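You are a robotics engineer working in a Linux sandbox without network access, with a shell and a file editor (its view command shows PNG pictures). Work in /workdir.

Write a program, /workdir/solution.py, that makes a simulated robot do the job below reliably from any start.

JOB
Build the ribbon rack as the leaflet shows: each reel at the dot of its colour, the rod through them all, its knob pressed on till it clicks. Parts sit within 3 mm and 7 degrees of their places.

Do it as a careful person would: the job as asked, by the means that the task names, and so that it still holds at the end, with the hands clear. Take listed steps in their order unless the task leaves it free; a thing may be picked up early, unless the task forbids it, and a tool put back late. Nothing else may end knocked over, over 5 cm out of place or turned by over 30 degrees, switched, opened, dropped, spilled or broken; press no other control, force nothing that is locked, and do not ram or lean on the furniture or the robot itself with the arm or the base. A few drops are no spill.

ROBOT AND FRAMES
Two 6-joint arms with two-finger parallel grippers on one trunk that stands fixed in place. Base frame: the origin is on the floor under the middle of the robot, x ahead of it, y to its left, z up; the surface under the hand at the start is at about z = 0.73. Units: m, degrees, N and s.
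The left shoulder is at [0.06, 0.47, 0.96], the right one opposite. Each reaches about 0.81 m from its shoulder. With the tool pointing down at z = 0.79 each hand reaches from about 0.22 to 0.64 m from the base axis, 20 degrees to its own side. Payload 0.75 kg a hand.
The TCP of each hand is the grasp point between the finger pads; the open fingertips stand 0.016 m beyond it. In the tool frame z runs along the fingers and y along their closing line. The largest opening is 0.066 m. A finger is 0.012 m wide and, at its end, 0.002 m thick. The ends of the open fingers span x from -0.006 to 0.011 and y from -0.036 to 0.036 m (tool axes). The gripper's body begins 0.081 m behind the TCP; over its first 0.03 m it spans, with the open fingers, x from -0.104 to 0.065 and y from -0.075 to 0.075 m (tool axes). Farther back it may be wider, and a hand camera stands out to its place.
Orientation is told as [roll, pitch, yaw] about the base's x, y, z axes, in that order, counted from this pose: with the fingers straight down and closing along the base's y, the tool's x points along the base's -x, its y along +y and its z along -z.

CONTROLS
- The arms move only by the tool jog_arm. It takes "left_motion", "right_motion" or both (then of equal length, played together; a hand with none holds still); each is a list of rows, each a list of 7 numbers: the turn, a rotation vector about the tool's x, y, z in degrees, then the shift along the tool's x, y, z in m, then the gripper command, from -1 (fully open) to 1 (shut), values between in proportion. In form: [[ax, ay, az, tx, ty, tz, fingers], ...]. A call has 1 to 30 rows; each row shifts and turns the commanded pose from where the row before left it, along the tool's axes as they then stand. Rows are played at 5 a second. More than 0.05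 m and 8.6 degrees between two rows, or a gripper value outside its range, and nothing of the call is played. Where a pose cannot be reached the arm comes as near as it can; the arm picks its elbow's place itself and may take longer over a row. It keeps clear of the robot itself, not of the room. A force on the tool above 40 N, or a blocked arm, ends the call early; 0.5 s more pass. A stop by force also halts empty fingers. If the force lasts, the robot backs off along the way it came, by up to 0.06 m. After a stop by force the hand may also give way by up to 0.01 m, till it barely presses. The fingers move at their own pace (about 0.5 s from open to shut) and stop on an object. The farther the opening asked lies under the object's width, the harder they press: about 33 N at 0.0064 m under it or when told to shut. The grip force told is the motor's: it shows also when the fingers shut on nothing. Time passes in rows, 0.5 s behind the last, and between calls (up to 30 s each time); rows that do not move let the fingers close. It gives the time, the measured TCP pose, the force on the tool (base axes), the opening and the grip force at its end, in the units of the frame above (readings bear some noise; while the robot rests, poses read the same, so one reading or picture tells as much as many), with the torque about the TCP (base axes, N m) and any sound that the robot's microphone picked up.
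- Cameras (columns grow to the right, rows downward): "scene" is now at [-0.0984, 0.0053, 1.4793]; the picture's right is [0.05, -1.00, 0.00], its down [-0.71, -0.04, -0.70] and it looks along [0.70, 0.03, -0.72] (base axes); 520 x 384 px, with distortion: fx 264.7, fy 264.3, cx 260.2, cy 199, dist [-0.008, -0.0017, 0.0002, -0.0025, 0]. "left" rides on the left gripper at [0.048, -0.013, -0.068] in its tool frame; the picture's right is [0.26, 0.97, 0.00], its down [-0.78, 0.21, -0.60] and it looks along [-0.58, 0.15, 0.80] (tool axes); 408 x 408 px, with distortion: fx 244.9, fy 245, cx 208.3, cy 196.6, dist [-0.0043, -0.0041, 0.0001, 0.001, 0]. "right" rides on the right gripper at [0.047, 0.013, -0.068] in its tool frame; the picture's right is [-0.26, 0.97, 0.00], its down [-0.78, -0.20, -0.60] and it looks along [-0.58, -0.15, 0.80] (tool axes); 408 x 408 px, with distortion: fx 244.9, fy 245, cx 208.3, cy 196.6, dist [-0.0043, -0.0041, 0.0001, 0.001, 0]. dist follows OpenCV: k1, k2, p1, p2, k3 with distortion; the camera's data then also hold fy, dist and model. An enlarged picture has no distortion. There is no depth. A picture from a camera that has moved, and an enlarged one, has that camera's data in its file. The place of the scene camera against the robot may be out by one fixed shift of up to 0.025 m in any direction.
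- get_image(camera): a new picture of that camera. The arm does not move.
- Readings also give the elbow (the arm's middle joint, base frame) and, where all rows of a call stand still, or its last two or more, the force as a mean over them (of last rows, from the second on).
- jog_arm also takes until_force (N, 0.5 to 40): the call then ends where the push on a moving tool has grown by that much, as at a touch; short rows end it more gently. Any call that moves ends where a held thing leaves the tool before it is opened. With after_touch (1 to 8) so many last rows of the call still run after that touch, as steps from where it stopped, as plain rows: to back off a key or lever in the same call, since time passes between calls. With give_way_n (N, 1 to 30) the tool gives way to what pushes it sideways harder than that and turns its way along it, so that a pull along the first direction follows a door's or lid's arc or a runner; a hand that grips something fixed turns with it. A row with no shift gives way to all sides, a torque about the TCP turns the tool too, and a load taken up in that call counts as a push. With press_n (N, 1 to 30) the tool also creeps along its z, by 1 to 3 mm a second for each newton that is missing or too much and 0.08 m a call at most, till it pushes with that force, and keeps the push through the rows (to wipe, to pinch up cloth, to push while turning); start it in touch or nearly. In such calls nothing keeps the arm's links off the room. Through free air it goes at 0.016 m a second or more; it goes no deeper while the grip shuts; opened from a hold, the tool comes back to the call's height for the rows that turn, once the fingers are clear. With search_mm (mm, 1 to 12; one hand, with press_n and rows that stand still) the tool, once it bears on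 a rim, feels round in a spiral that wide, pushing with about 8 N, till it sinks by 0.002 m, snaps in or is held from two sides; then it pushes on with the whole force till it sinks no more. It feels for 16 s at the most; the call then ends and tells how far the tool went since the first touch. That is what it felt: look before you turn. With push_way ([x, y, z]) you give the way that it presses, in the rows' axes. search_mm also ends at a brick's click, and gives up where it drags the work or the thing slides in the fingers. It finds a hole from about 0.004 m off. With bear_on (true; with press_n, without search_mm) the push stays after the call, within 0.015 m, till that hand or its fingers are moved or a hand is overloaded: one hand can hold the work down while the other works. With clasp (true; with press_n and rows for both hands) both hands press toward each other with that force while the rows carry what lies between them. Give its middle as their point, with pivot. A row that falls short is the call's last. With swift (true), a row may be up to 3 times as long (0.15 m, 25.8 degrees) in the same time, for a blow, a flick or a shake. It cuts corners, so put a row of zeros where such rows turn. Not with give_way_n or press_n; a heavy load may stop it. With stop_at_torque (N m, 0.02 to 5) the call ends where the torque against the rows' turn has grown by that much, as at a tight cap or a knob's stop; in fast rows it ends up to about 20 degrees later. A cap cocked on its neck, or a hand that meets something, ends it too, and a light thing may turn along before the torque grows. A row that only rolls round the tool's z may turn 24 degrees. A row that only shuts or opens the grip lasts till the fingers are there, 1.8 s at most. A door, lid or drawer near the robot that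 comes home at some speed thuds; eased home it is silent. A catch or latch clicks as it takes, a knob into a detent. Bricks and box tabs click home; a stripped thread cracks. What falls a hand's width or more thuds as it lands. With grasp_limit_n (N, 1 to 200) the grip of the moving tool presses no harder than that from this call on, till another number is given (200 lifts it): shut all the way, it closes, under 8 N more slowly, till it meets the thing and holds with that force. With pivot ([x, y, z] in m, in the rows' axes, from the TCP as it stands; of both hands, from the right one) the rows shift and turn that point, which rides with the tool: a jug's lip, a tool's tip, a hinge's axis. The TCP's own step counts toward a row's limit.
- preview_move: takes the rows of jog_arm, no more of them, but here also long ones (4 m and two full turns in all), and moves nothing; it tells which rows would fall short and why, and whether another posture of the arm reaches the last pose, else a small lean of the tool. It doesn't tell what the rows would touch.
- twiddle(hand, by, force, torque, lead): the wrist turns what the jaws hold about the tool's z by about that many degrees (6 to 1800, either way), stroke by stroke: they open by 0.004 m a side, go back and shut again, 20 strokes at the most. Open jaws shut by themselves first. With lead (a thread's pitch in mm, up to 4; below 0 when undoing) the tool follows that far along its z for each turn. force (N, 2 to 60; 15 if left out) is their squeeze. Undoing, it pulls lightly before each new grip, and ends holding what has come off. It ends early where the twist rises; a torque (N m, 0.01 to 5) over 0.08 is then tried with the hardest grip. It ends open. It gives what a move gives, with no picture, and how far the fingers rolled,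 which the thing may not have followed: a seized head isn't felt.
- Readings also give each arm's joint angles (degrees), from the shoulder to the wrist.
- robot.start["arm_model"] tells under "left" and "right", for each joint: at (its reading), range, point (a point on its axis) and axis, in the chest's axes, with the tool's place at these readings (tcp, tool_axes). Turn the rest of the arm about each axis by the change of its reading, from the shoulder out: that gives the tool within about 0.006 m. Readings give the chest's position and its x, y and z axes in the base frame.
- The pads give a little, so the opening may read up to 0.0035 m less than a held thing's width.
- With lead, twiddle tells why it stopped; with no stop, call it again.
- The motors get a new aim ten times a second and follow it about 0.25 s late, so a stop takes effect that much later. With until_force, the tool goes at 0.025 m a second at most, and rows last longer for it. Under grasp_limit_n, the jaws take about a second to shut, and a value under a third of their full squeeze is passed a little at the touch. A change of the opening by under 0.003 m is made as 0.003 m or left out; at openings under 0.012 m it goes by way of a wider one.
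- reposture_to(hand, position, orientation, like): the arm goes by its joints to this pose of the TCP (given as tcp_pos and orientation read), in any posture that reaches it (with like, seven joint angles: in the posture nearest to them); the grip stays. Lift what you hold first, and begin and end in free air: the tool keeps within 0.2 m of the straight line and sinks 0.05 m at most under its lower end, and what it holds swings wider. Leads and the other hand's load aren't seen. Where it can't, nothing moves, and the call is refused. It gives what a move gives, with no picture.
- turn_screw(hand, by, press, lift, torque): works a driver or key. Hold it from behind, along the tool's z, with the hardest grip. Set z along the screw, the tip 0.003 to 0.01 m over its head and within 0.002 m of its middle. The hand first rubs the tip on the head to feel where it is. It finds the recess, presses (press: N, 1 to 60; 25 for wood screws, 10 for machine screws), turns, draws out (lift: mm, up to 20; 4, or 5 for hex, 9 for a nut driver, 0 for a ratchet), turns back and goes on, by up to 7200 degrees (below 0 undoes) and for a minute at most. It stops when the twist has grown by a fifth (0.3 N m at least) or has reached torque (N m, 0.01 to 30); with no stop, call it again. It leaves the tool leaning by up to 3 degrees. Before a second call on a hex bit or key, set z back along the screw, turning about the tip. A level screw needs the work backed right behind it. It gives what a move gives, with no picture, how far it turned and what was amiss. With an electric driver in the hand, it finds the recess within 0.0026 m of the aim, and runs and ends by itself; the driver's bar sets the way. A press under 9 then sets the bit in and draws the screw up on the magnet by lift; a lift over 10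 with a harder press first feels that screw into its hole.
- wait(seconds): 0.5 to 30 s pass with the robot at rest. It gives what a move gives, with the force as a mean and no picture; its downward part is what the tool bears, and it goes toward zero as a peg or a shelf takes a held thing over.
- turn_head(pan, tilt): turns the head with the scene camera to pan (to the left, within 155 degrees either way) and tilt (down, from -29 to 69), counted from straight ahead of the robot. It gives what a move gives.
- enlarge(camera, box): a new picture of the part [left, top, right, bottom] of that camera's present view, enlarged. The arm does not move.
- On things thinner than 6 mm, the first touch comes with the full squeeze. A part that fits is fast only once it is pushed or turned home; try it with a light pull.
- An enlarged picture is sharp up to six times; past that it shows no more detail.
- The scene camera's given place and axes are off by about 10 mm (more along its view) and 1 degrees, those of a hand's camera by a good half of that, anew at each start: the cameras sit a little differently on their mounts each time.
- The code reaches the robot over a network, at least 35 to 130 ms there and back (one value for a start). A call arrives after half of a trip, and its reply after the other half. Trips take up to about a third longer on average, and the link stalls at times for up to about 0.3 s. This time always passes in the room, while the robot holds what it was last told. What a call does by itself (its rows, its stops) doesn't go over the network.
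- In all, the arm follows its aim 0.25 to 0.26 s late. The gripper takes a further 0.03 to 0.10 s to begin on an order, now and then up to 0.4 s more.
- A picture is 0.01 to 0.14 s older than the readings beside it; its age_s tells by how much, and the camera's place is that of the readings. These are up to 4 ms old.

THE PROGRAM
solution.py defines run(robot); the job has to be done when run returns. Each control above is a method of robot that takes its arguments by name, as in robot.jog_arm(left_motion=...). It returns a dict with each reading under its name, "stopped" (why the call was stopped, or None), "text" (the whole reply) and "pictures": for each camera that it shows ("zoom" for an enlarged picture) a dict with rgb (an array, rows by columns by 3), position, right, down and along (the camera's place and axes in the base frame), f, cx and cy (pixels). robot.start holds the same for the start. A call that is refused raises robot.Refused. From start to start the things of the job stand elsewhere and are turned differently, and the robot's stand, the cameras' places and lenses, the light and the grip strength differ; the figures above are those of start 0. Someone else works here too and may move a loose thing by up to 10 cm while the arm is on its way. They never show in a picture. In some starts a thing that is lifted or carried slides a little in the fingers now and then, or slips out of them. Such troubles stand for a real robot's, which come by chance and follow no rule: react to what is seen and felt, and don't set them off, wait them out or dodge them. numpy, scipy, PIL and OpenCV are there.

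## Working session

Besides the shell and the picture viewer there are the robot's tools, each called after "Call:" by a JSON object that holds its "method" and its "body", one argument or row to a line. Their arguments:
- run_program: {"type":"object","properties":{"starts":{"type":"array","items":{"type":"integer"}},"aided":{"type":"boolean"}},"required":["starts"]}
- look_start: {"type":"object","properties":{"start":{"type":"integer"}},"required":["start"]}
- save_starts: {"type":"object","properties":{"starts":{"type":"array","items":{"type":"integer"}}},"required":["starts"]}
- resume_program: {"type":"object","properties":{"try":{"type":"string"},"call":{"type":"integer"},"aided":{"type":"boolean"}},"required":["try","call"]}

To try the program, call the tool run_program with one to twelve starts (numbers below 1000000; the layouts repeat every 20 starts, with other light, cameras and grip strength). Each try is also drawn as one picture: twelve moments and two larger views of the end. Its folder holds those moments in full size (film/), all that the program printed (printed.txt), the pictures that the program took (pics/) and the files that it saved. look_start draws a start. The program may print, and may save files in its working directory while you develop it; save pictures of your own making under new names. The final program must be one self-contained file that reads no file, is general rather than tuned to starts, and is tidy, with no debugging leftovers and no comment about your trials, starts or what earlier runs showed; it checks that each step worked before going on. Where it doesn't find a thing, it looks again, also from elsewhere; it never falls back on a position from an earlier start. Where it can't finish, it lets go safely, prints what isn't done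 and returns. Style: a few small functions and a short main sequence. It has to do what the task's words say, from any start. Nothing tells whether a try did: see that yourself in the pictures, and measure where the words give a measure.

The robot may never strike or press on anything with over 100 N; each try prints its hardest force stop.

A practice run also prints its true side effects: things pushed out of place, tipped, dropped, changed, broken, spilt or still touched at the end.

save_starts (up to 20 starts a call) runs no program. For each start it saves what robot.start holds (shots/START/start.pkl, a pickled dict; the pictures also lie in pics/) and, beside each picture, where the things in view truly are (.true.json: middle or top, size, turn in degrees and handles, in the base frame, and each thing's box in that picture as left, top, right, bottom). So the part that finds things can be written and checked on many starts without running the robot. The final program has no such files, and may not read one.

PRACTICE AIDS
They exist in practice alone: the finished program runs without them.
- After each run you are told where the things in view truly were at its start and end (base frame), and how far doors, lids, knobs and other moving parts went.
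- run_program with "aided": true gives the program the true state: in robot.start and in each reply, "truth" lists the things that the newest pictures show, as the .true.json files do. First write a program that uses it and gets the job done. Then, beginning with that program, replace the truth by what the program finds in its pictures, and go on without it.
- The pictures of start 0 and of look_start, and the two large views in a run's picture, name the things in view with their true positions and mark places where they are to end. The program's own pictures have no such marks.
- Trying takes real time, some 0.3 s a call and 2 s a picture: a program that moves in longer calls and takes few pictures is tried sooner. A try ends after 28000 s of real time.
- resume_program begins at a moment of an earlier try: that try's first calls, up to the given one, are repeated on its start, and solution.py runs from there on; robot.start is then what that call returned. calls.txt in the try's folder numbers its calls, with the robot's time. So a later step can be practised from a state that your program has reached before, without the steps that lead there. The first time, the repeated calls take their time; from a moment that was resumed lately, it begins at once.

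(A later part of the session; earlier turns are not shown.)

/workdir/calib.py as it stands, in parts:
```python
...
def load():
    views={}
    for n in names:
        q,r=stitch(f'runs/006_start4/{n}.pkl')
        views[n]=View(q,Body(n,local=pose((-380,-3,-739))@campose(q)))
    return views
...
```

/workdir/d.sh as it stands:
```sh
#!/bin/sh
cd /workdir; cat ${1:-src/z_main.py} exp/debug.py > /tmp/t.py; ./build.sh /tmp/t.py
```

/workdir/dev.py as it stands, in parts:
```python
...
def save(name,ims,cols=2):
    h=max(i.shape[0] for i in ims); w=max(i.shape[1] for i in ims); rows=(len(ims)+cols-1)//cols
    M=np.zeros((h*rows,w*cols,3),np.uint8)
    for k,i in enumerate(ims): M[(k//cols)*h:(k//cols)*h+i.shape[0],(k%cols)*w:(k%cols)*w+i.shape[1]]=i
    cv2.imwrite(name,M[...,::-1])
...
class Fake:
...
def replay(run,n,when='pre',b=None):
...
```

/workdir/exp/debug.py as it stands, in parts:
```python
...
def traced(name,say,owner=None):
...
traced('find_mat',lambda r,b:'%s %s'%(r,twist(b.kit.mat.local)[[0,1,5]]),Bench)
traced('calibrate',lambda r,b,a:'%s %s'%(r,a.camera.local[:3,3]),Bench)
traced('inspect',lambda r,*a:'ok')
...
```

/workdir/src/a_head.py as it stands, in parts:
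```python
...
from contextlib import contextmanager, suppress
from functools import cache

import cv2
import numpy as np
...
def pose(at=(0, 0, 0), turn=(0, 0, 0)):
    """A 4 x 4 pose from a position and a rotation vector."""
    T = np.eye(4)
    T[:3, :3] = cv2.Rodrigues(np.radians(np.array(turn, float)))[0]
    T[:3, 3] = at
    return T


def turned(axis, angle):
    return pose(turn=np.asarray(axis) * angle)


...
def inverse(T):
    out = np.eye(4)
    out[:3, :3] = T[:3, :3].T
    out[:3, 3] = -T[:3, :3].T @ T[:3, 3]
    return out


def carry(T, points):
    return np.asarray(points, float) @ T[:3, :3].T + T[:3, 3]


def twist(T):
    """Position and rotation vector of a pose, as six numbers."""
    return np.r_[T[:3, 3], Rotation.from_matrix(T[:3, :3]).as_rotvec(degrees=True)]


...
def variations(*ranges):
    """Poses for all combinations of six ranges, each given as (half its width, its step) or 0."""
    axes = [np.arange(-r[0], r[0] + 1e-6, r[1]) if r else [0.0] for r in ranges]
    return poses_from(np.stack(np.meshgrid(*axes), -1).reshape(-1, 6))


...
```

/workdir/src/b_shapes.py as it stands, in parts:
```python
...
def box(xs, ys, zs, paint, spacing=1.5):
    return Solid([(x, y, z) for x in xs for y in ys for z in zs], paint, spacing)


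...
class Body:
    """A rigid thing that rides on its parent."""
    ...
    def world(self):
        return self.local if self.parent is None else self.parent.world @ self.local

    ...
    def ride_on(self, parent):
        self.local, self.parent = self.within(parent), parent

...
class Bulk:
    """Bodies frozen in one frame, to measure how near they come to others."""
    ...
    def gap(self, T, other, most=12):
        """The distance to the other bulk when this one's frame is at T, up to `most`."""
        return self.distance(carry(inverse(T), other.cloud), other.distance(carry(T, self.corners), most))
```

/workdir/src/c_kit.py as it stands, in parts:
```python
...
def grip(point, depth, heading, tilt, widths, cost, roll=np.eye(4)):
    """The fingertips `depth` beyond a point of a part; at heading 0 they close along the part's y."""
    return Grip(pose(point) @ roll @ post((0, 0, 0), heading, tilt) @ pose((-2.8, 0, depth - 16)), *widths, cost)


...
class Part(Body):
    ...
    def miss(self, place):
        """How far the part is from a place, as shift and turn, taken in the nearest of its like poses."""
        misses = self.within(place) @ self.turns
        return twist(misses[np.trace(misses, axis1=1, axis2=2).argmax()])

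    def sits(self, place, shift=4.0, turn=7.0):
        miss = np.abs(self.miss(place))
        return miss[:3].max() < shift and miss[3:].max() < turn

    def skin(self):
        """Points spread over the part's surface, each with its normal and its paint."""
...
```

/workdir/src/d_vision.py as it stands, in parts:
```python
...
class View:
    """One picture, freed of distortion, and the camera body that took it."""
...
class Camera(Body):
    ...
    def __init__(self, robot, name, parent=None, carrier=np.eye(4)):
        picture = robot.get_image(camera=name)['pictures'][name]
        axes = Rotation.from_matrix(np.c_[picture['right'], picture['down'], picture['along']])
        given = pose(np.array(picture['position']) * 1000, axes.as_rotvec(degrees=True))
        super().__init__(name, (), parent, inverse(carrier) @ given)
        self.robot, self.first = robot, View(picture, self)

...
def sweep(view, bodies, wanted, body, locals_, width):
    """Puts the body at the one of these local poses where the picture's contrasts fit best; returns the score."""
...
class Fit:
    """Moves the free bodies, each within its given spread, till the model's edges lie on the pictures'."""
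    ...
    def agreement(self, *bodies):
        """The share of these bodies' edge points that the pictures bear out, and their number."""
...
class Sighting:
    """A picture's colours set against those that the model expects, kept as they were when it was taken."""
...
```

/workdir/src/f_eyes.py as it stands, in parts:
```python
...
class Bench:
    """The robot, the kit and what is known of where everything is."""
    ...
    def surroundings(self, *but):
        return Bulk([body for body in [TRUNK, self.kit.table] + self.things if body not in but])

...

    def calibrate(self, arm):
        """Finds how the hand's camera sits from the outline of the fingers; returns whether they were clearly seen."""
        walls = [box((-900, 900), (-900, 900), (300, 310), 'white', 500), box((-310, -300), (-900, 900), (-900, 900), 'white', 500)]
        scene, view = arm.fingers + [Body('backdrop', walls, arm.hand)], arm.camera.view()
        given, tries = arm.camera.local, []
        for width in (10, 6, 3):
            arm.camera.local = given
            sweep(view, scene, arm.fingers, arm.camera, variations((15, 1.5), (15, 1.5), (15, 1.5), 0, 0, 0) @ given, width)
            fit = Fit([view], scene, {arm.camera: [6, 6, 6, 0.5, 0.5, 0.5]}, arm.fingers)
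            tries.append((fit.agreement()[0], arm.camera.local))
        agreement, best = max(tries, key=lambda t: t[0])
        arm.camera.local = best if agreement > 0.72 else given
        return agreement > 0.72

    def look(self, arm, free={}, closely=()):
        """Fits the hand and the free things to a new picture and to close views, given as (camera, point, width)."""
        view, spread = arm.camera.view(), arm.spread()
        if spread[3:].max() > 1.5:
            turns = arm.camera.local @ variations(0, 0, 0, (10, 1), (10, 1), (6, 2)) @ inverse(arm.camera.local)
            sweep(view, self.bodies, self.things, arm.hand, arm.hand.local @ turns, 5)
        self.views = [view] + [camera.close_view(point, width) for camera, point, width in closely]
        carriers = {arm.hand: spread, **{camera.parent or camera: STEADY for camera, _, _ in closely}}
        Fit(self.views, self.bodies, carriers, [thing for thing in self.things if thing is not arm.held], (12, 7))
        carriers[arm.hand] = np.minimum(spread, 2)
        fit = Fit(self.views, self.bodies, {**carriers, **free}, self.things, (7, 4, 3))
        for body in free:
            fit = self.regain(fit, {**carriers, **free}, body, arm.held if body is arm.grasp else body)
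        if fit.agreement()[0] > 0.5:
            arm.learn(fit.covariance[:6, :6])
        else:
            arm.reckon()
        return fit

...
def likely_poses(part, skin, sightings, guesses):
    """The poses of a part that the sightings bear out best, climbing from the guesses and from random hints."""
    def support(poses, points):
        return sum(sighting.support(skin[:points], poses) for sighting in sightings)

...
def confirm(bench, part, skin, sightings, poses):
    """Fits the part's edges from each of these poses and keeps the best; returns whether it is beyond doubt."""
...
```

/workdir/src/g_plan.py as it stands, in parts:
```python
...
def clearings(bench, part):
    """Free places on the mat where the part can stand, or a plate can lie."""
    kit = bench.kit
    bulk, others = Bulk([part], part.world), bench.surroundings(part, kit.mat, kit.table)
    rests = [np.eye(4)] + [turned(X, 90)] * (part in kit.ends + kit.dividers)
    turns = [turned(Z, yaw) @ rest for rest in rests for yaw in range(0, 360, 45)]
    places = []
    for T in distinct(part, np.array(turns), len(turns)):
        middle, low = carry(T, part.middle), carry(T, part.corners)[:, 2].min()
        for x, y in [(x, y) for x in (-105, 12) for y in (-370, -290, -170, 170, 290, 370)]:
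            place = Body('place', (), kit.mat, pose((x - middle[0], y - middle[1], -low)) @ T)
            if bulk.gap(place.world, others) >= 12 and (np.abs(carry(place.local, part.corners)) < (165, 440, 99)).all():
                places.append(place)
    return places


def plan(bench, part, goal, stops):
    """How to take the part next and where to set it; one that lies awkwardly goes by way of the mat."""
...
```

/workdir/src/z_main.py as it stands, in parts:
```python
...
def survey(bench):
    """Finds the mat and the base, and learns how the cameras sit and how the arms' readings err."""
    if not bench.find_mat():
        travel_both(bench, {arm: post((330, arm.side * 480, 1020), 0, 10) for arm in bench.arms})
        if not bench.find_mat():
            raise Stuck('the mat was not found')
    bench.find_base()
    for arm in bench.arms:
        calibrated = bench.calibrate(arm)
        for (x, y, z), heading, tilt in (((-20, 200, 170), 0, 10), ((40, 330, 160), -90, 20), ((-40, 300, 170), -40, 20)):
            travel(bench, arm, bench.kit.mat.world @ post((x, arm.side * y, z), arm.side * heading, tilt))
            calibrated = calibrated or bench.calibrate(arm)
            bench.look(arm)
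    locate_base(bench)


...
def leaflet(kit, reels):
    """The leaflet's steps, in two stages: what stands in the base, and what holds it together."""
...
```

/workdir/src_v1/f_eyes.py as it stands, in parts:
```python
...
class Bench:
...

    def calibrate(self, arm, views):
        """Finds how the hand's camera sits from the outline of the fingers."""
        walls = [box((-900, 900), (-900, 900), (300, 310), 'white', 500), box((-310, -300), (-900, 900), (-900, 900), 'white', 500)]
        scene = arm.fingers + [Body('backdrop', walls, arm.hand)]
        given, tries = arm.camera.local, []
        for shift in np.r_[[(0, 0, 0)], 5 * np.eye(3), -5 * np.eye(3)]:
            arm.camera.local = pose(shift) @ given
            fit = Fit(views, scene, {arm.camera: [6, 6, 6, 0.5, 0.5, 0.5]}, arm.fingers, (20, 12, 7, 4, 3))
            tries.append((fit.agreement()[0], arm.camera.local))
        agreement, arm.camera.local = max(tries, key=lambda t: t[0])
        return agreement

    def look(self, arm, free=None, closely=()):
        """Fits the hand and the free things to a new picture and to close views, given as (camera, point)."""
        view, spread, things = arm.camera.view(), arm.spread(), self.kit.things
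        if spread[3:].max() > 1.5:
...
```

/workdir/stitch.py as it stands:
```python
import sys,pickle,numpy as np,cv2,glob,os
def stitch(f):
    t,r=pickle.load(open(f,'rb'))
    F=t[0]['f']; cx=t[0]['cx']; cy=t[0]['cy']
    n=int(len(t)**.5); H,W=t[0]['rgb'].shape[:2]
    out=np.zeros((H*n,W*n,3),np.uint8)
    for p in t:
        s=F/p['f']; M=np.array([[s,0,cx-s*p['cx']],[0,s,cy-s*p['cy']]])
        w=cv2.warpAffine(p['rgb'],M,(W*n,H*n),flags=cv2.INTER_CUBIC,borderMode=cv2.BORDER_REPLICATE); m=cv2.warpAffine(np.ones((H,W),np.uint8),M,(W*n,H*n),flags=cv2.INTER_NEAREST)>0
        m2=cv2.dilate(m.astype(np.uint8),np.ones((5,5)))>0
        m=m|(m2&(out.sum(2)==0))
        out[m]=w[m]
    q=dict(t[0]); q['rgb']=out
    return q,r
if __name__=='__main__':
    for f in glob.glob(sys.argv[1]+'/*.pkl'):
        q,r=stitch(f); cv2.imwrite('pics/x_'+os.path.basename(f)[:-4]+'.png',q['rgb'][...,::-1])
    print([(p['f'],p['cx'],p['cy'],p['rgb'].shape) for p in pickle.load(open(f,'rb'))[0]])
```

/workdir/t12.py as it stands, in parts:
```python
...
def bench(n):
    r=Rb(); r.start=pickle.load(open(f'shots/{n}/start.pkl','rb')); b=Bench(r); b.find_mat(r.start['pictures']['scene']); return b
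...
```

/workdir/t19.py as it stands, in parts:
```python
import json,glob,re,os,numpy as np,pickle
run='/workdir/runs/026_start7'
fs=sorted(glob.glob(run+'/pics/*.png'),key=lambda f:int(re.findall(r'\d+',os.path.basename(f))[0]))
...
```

View /workdir/pics/m1.png

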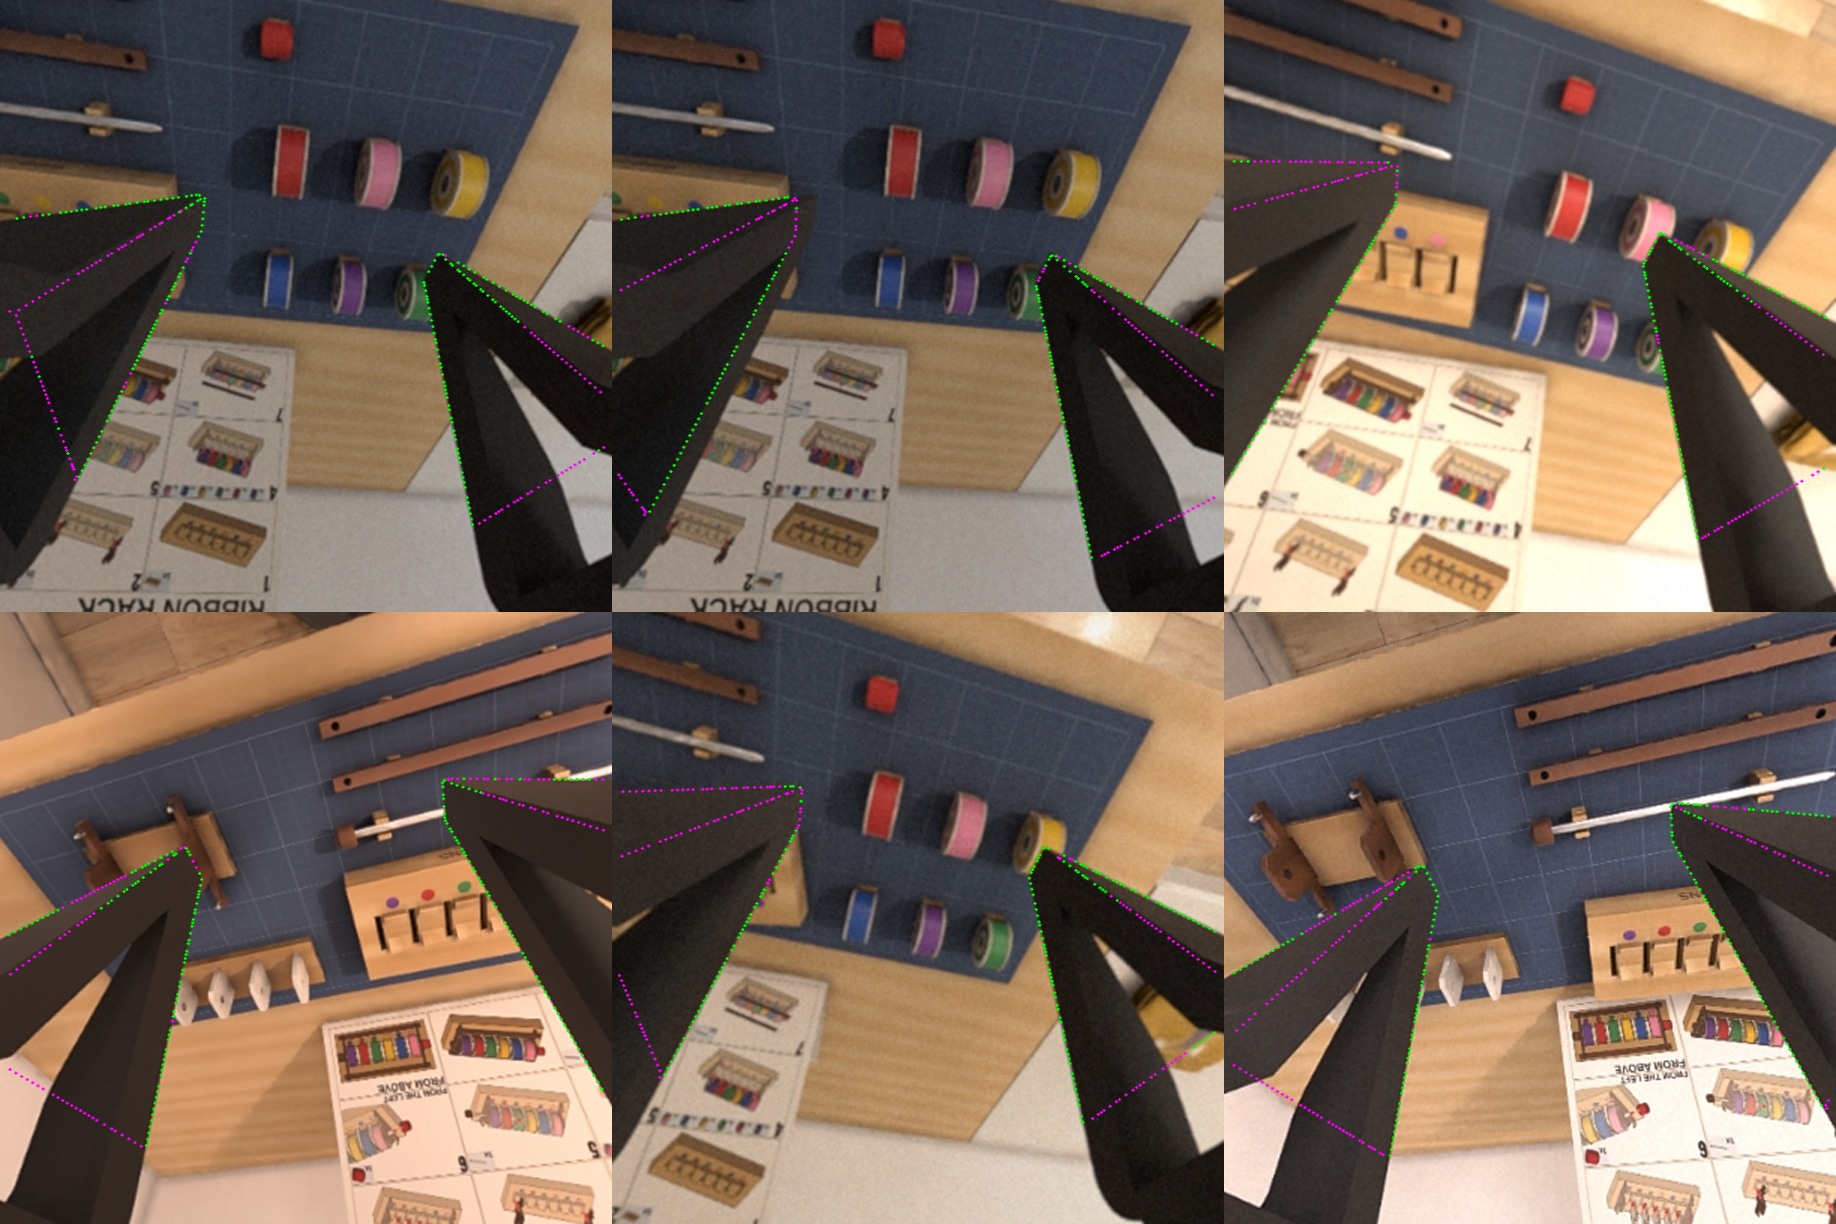

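```bash
cd /workdir && python3 - <<'EOF'
f='/workdir/src/f_eyes.py'
s=open(f).read()
a=s.index("    def calibrate(self, arm):"); b=s.index("    def look(self")
s=s[:a]+'''    def calibrate(self, arm, views):
        """Finds how the hand's camera sits from the outline of the fingers; returns whether they were clearly seen."""
        walls = [box((-900, 900), (-900, 900), (300, 310), 'white', 500), box((-310, -300), (-900, 900), (-900, 900), 'white', 500)]
        scene, camera = arm.fingers + [Body('backdrop', walls, arm.hand)], arm.camera
        shifted, tries = variations((18, 2), (18, 2), (18, 2), 0, 0, 0) @ camera.given, []
        for view, width in product(views, (9, 5)):
            camera.local = camera.given
            sweep(view, scene, arm.fingers, camera, shifted, width)
            share, _ = Fit(views, scene, {camera: [6, 6, 6, 0.5, 0.5, 0.5]}, arm.fingers).agreement()
            contrast = sum(sweep(v, scene, arm.fingers, camera, camera.local[None], 2) for v in views)
            tries.append((contrast, share, camera.local))
        _, share, camera.local = max(tries, key=lambda t: t[0])
        return share > 0.7

'''+s[b:]
open(f,'w').write(s)
def sub(f,a,b):
    s=open(f).read(); assert a in s,(f,a); open(f,'w').write(s.replace(a,b,1))
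sub('src/a_head.py',"from functools import cache\n","from functools import cache\nfrom itertools import product\n")
sub('src/d_vision.py',"self.robot, self.first = robot, View(picture, self)","self.robot, self.given, self.first = robot, self.local, View(picture, self)")
sub('src/z_main.py',"        calibrated = bench.calibrate(arm)\n","        views, calibrated = [arm.camera.first], False\n")
sub('src/z_main.py',"            calibrated = calibrated or bench.calibrate(arm)\n","            if not calibrated:\n                views.append(arm.camera.view())\n                calibrated = bench.calibrate(arm, views)\n")
sub('src/g_plan.py',"[(x, y) for x in (-105, 12) for y in (-370, -290, -170, 170, 290, 370)]","product((-105, 12), (-370, -290, -170, 170, 290, 370))")
sub('exp/debug.py',"traced('calibrate',lambda r,b,a:","traced('calibrate',lambda r,b,a,v:")
EOF
cat > t21.py <<'EOF'
from dev import *
for n in range(20):
    b=Bench(Fake(n)); print(n,[(bool(b.calibrate(a,[a.camera.first])),str(twist(inverse(a.camera.given)@a.camera.local).round(1))) for a in b.arms])
EOF
python3 t21.py; ./d.sh && echo built; cp -r src src_v2
```

```text
0 [(True, '[ 6.6  0.7 -6.5  0.3  0.3  0.2]'), (True, '[-2.9  3.1 -2.5  0.4 -0.1  0.2]')]
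1 [(True, '[ 0.   4.2 -2.7 -0.   0.4 -0.2]'), (True, '[-1.9  1.2 -0.4  0.   0.1 -0.1]')]
2 [(True, '[ 5.1 -2.7 -1.5  0.5  0.3 -0.1]'), (True, '[ 5.7  2.7  6.3 -0.2  0.4 -0.4]')]
3 [(True, '[-0.7  5.6 -1.1 -0.7 -0.1  0. ]'), (True, '[-6.5 -1.5  4.5 -0.4 -0.3 -0.2]')]
4 [(True, '[-1.4  3.1  1.6 -0.1 -0.  -0.2]'), (True, '[-3.7  4.8 -6.7  0.3  0.1  0.4]')]
5 [(True, '[ 2.8  1.3 -3.7  0.1  0.5  0.3]'), (True, '[-8.  -0.3 -5.3 -0.3 -0.4 -0.1]')]
6 [(True, '[ 1.2  5.7  2.5  0.   0.4 -0.4]'), (True, '[-2.2 -2.4 -4.6  0.   0.4 -0.4]')]
7 [(True, '[ 1.7  2.7 -7.8  0.2  0.3 -0.1]'), (True, '[-3.8 -3.   6.5 -0.4 -0.3  0.6]')]
8 [(True, '[-2.6 -1.7  2.7 -0.3  0.4  0.8]'), (True, '[-0.7  7.6  1.1  0.3  0.1  0.3]')]
9 [(True, '[ 1.6 -3.5  6.  -0.  -0.4  0.8]'), (True, '[ 2.5  2.5 -3.3 -0.7 -0.2  0.3]')]
10 [(True, '[ 3.3  5.7  5.  -0.2  0.4  0.7]'), (True, '[-2.3 -4.1 10.6 -0.6 -0.3  0.4]')]
11 [(True, '[ 1.6  2.8 -0.9  0.4  0.5  0.3]'), (True, '[ 0.4 -4.2  0.2 -0.3 -0.8  0.5]')]
12 [(True, '[-3.6 -4.7  2.7 -0.4 -0.   0.2]'), (True, '[-0.2 -2.3  7.5  0.  -0.5 -0.3]')]
13 [(True, '[-1.3  1.9 -7.1 -0.4 -0.  -0.1]'), (True, '[ 0.5 -0.3 -9.8 -0.3 -0.1 -0.4]')]
14 [(True, '[ 4.2  5.1  9.8 -0.5  0.7  0.1]'), (True, '[ 0.2  5.7 12.2 -0.3  0.2  0.6]')]
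15 [(True, '[ 6.7  0.2 -3.8  0.5  0.4 -0.7]'), (True, '[-2.1 -1.7 12.9 -0.3  0.1  0.1]')]
16 [(True, '[-1.6 -0.8 11.8 -0.3  0.4 -0.4]'), (True, '[ 2.9  4.2  4.6 -0.7  0.1  0.6]')]
17 [(True, '[ 7.5 -1.1 -0.7 -0.1 -0.  -0.3]'), (True, '[ 4.6 -1.6 -2.9 -0.2  0.3 -0.1]')]
18 [(True, '[ 0.5 -1.5  0.9  0.3  0.4 -0.2]'), (True, '[ 0.7 -1.5 -0.5  0.  -0.2  0.2]')]
19 [(True, '[-1.1 10.5 -4.2  0.3  0.7  0.5]'), (True, '[ 5.8 -3.7  1.9 -0.6 -0.1 -0.3]')]
built
```

```bash
cd /workdir && cat > t23.py <<'EOF'
from dev import *
import time
b=None; ims=[]
def test(n,pick):
    global b
    b,arm,free,s=replay('026_start7',n,'post',b); part=pick(b.kit); true=part.world.copy(); part.ride_on(b.kit.mat)
    b.lost=[part]; t=time.time(); skin=part.skin(); t1=time.time()
    S=[Sighting(v,b.bodies) for v in b.views]; t2=time.time()
    poses=likely_poses(part,skin,S,(pose((80,60,0))@true)[None]); t3=time.time()
    ok=confirm(b,part,skin,S,poses); t4=time.time()
    print(n,part.name,len(skin),ok,part.miss(Body('p',local=true)).round(1),'times %.1f %.1f %.1f %.1f'%(t1-t,t2-t1,t3-t2,t4-t3),[round(float(sum(x.support(skin,p[None])[0] for x in S)),2) for p in [true,*poses]])
    for x in S[:1]:
        e=x.evidence[...,np.unique(skin[:,6]).astype(int)].max(2); im=np.dstack([np.maximum(-e,0)*120,np.maximum(e,0)*255,0*e]).astype(np.uint8)
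        ims.extend([x.view.rgb.clip(0,255).astype(np.uint8),cv2.resize(im,None,fx=2,fy=2)])
    b.lost=[]
test(5,lambda k:k.ends[0]); test(5,lambda k:k.dividers[1]); test(7,lambda k:k.knob); test(18,lambda k:k.rod); test(18,lambda k:k.rails[0]); test(71,lambda k:k.reels[3])
save('pics/m1.png',ims,4)
EOF
python3 t23.py
cat > t24.py <<'EOF'
from dev import *
import time
mats=pickle.load(open('mats.pkl','rb')); rng=np.random.default_rng(1)
def drop(part,x,y,R):
    T=turned(Z,rng.uniform(0,360))@R; m=carry(T,part.middle); part.parent=b.kit.mat; part.local=pose((x-m[0],y-m[1],-carry(T,part.corners)[:,2].min()))@T
I,FX,FY=np.eye(4),turned(X,90),turned(Y,90)
for idx,R,region in ((0,FX,(-130,60,-400,-140)),(2,FX,(-60,140,-400,-140)),(0,I,(-130,60,-400,-140)),(7,FX,(-130,140,140,400)),(7,I,(-130,140,140,400)),(13,I,(-130,0,-300,0)),(14,I,(-130,100,140,300)),(14,FX,(-130,100,140,300)),(15,I,(-150,-30,-100,100)),(15,FY,(-150,-30,-100,100))):
  for trial in range(int(sys.argv[1]) if len(sys.argv)>1 else 3):
    n=rng.integers(20); b=Bench(Fake(n)); kit=b.kit; kit.mat.local=mats[n][0]; kit.base.local=pose((58,0,0))
    steps=sum(leaflet(kit,[kit.reels[k] for k in (4,0,5,2,3,1)]),[])
    for s in steps[:idx]: s.part.parent,s.part.local=kit.base,s.goal.local
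    step=steps[idx]; part=step.part
    for _ in range(500):
        drop(part,rng.uniform(*region[:2]),rng.uniform(*region[2:]),R)
        if Bulk([part]).gap(np.eye(4),b.surroundings(part,kit.mat,kit.table))>1: break
    t=time.time(); legs='%s n%d %s: '%(part.name,n,twist(part.local).round(0))
    for _ in range(6):
        stops=[p for p in step.stops if not any(q.sits(p,8,180) for q in kit.parts if q is not part)]
        try: w=plan(b,part,step.goal,stops)
        except Stuck: legs+='XXXX'; break
        legs+='%.0f %s a%d t%d>%d %s | '%(w.cost,w.arm.name[0],w.grip.across,np.degrees(np.arccos(-(part.world@w.turn@w.grip.pose)[2,2])),np.degrees(np.arccos(-w.landing[2,2])),w.place.parent.name[0]+str(w.place.local[:2,3].round(0)))
        part.parent,part.local=w.place.parent,w.place.local
        if part.sits(step.goal): break
    print(legs,'%.0fs'%(time.time()-t),flush=True)
EOF
python3 t24.py
```

```text
5 end 4000 False [118.1 107.7  27.2 -98.   -3.3  16.9] times 0.1 0.1 0.4 0.2 [0.0, 0.11, 0.12, 0.08, 0.06, 0.03, 0.01]
5 divider 4000 False [ 15.2  12.2  41.7  -5.9 117.3  -7.7] times 0.1 0.1 0.4 0.2 [0.39, 0.42, 0.43, 0.42, 0.42, 0.35, 0.4]
7 knob 4000 False [80. 60.  0.  0.  0. -0.] times 0.1 0.1 0.4 0.1 [0.0, 0.0, 0.0, 0.0, 0.0, 0.0, 0.0]
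18 rod 3645 False [ 35.2  80.  152.4  -9.8  -3.3 -23.7] times 0.1 0.4 1.4 0.4 [0.02, 0.06, 0.05, 0.06, 0.05, 0.05, 0.06]
18 rail 4000 False [-31.2 148.1  51.1 -27.8 -74.9 -32.4] times 0.0 0.3 1.3 0.2 [0.0, 0.03, 0.0, 0.02, 0.0, 0.01, 0.0]
71 reel 4000 True [  0.7   5.8 -10.4  78.6  -0.4   6.4] times 0.2 0.1 0.4 0.2 [-0.03, 0.05, 0.0, -0.0, -0.0, 0.0, -0.0]/workdir/t24.py:21: RuntimeWarning: invalid value encountered in arccos
  legs+='%.0f %s a%d t%d>%d %s | '%(w.cost,w.arm.name[0],w.grip.across,np.degrees(np.arccos(-(part.world@w.turn@w.grip.pose)[2,2])),np.degrees(np.arccos(-w.landing[2,2])),w.place.parent.name[0]+str(w.place.local[:2,3].round(0)))
Traceback (most recent call last):
  File "/workdir/t24.py", line 21, in <module>
    legs+='%.0f %s a%d t%d>%d %s | '%(w.cost,w.arm.name[0],w.grip.across,np.degrees(np.arccos(-(part.world@w.turn@w.grip.pose)[2,2])),np.degrees(np.arccos(-w.landing[2,2])),w.place.parent.name[0]+str(w.place.local[:2,3].round(0)))
          ~~~~~~~~~~~~~~~~~~~~~~~~~~^~~~~~~~~~~~~~~~~~~~~~~~~~~~~~~~~~~~~~~~~~~~~~~~~~~~~~~~~~~~~~~~~~~~~~~~~~~~~~~~~~~~~~~~~~~~~~~~~~~~~~~~~~~~~~~~~~~~~~~~~~~~~~~~~~~~~~~~~~~~~~~~~~~~~~~~~~~~~~~~~~~~~~~~~~~~~~~~~~~~~~~~~~~~~~~~~~
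ValueError: cannot convert float NaN to integer
```

View /workdir/pics/m1.png

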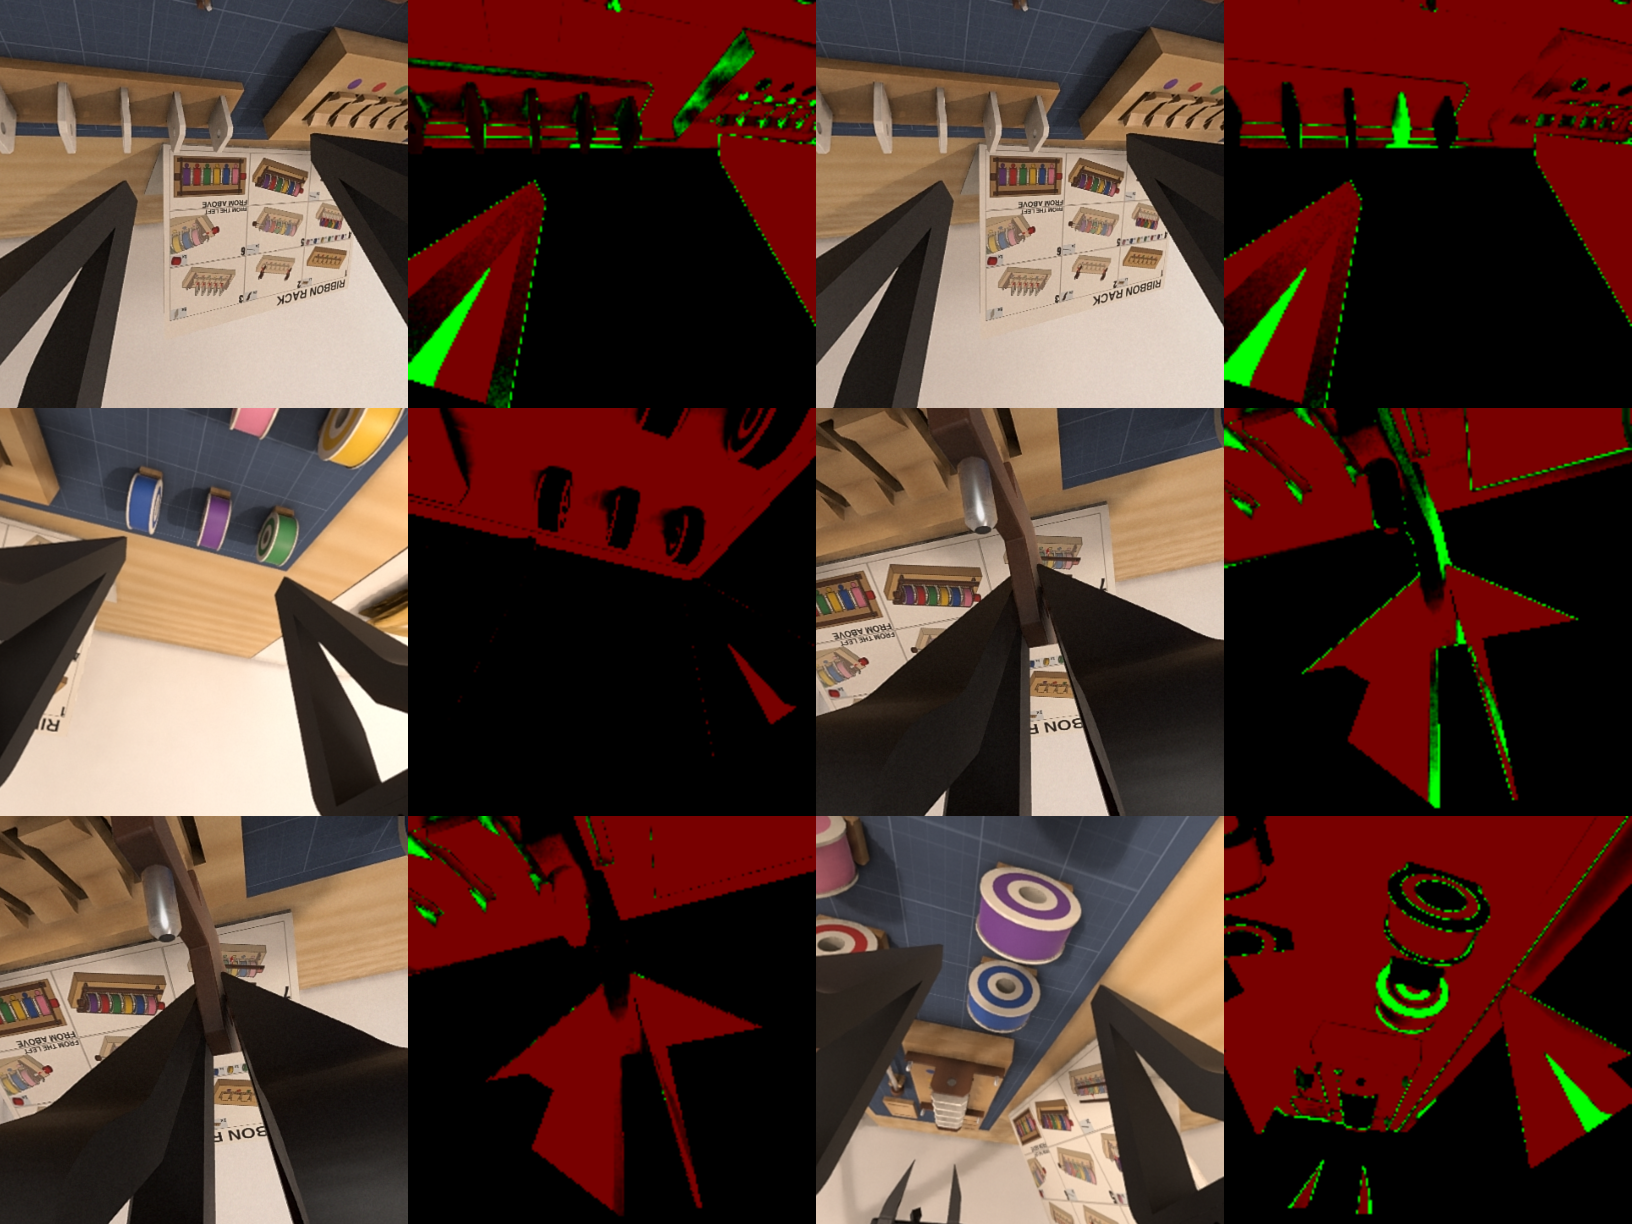

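```bash
cd /workdir && ls && wc -l src/*
```

```text
Cr.pkl
F.json
P.json
__pycache__
build.sh
calib.py
calib2.py
calib3.py
cams.pkl
d.sh
dev.py
e1.pkl
exp
kin0.py
mats.pkl
mont.py
pics
r.sh
runs
shots
solution.py
src
src_v1
src_v2
start0
stitch.py
t1.py
t10.py
t11.py
t12.py
t13.py
t14.py
t15.py
t16.py
t17.py
t18.py
t19.py
t2.py
t20.py
t21.py
t22.py
t23.py
t24.py
t3.py
t4.py
t5.py
t6.py
t7.py
t8.py
t9.py
x.sh
xlib.py
  101 src/a_head.py
  140 src/b_shapes.py
  178 src/c_kit.py
  269 src/d_vision.py
  234 src/e_arm.py
  174 src/f_eyes.py
   89 src/g_plan.py
  348 src/h_moves.py
  131 src/z_main.py
 1664 total
```

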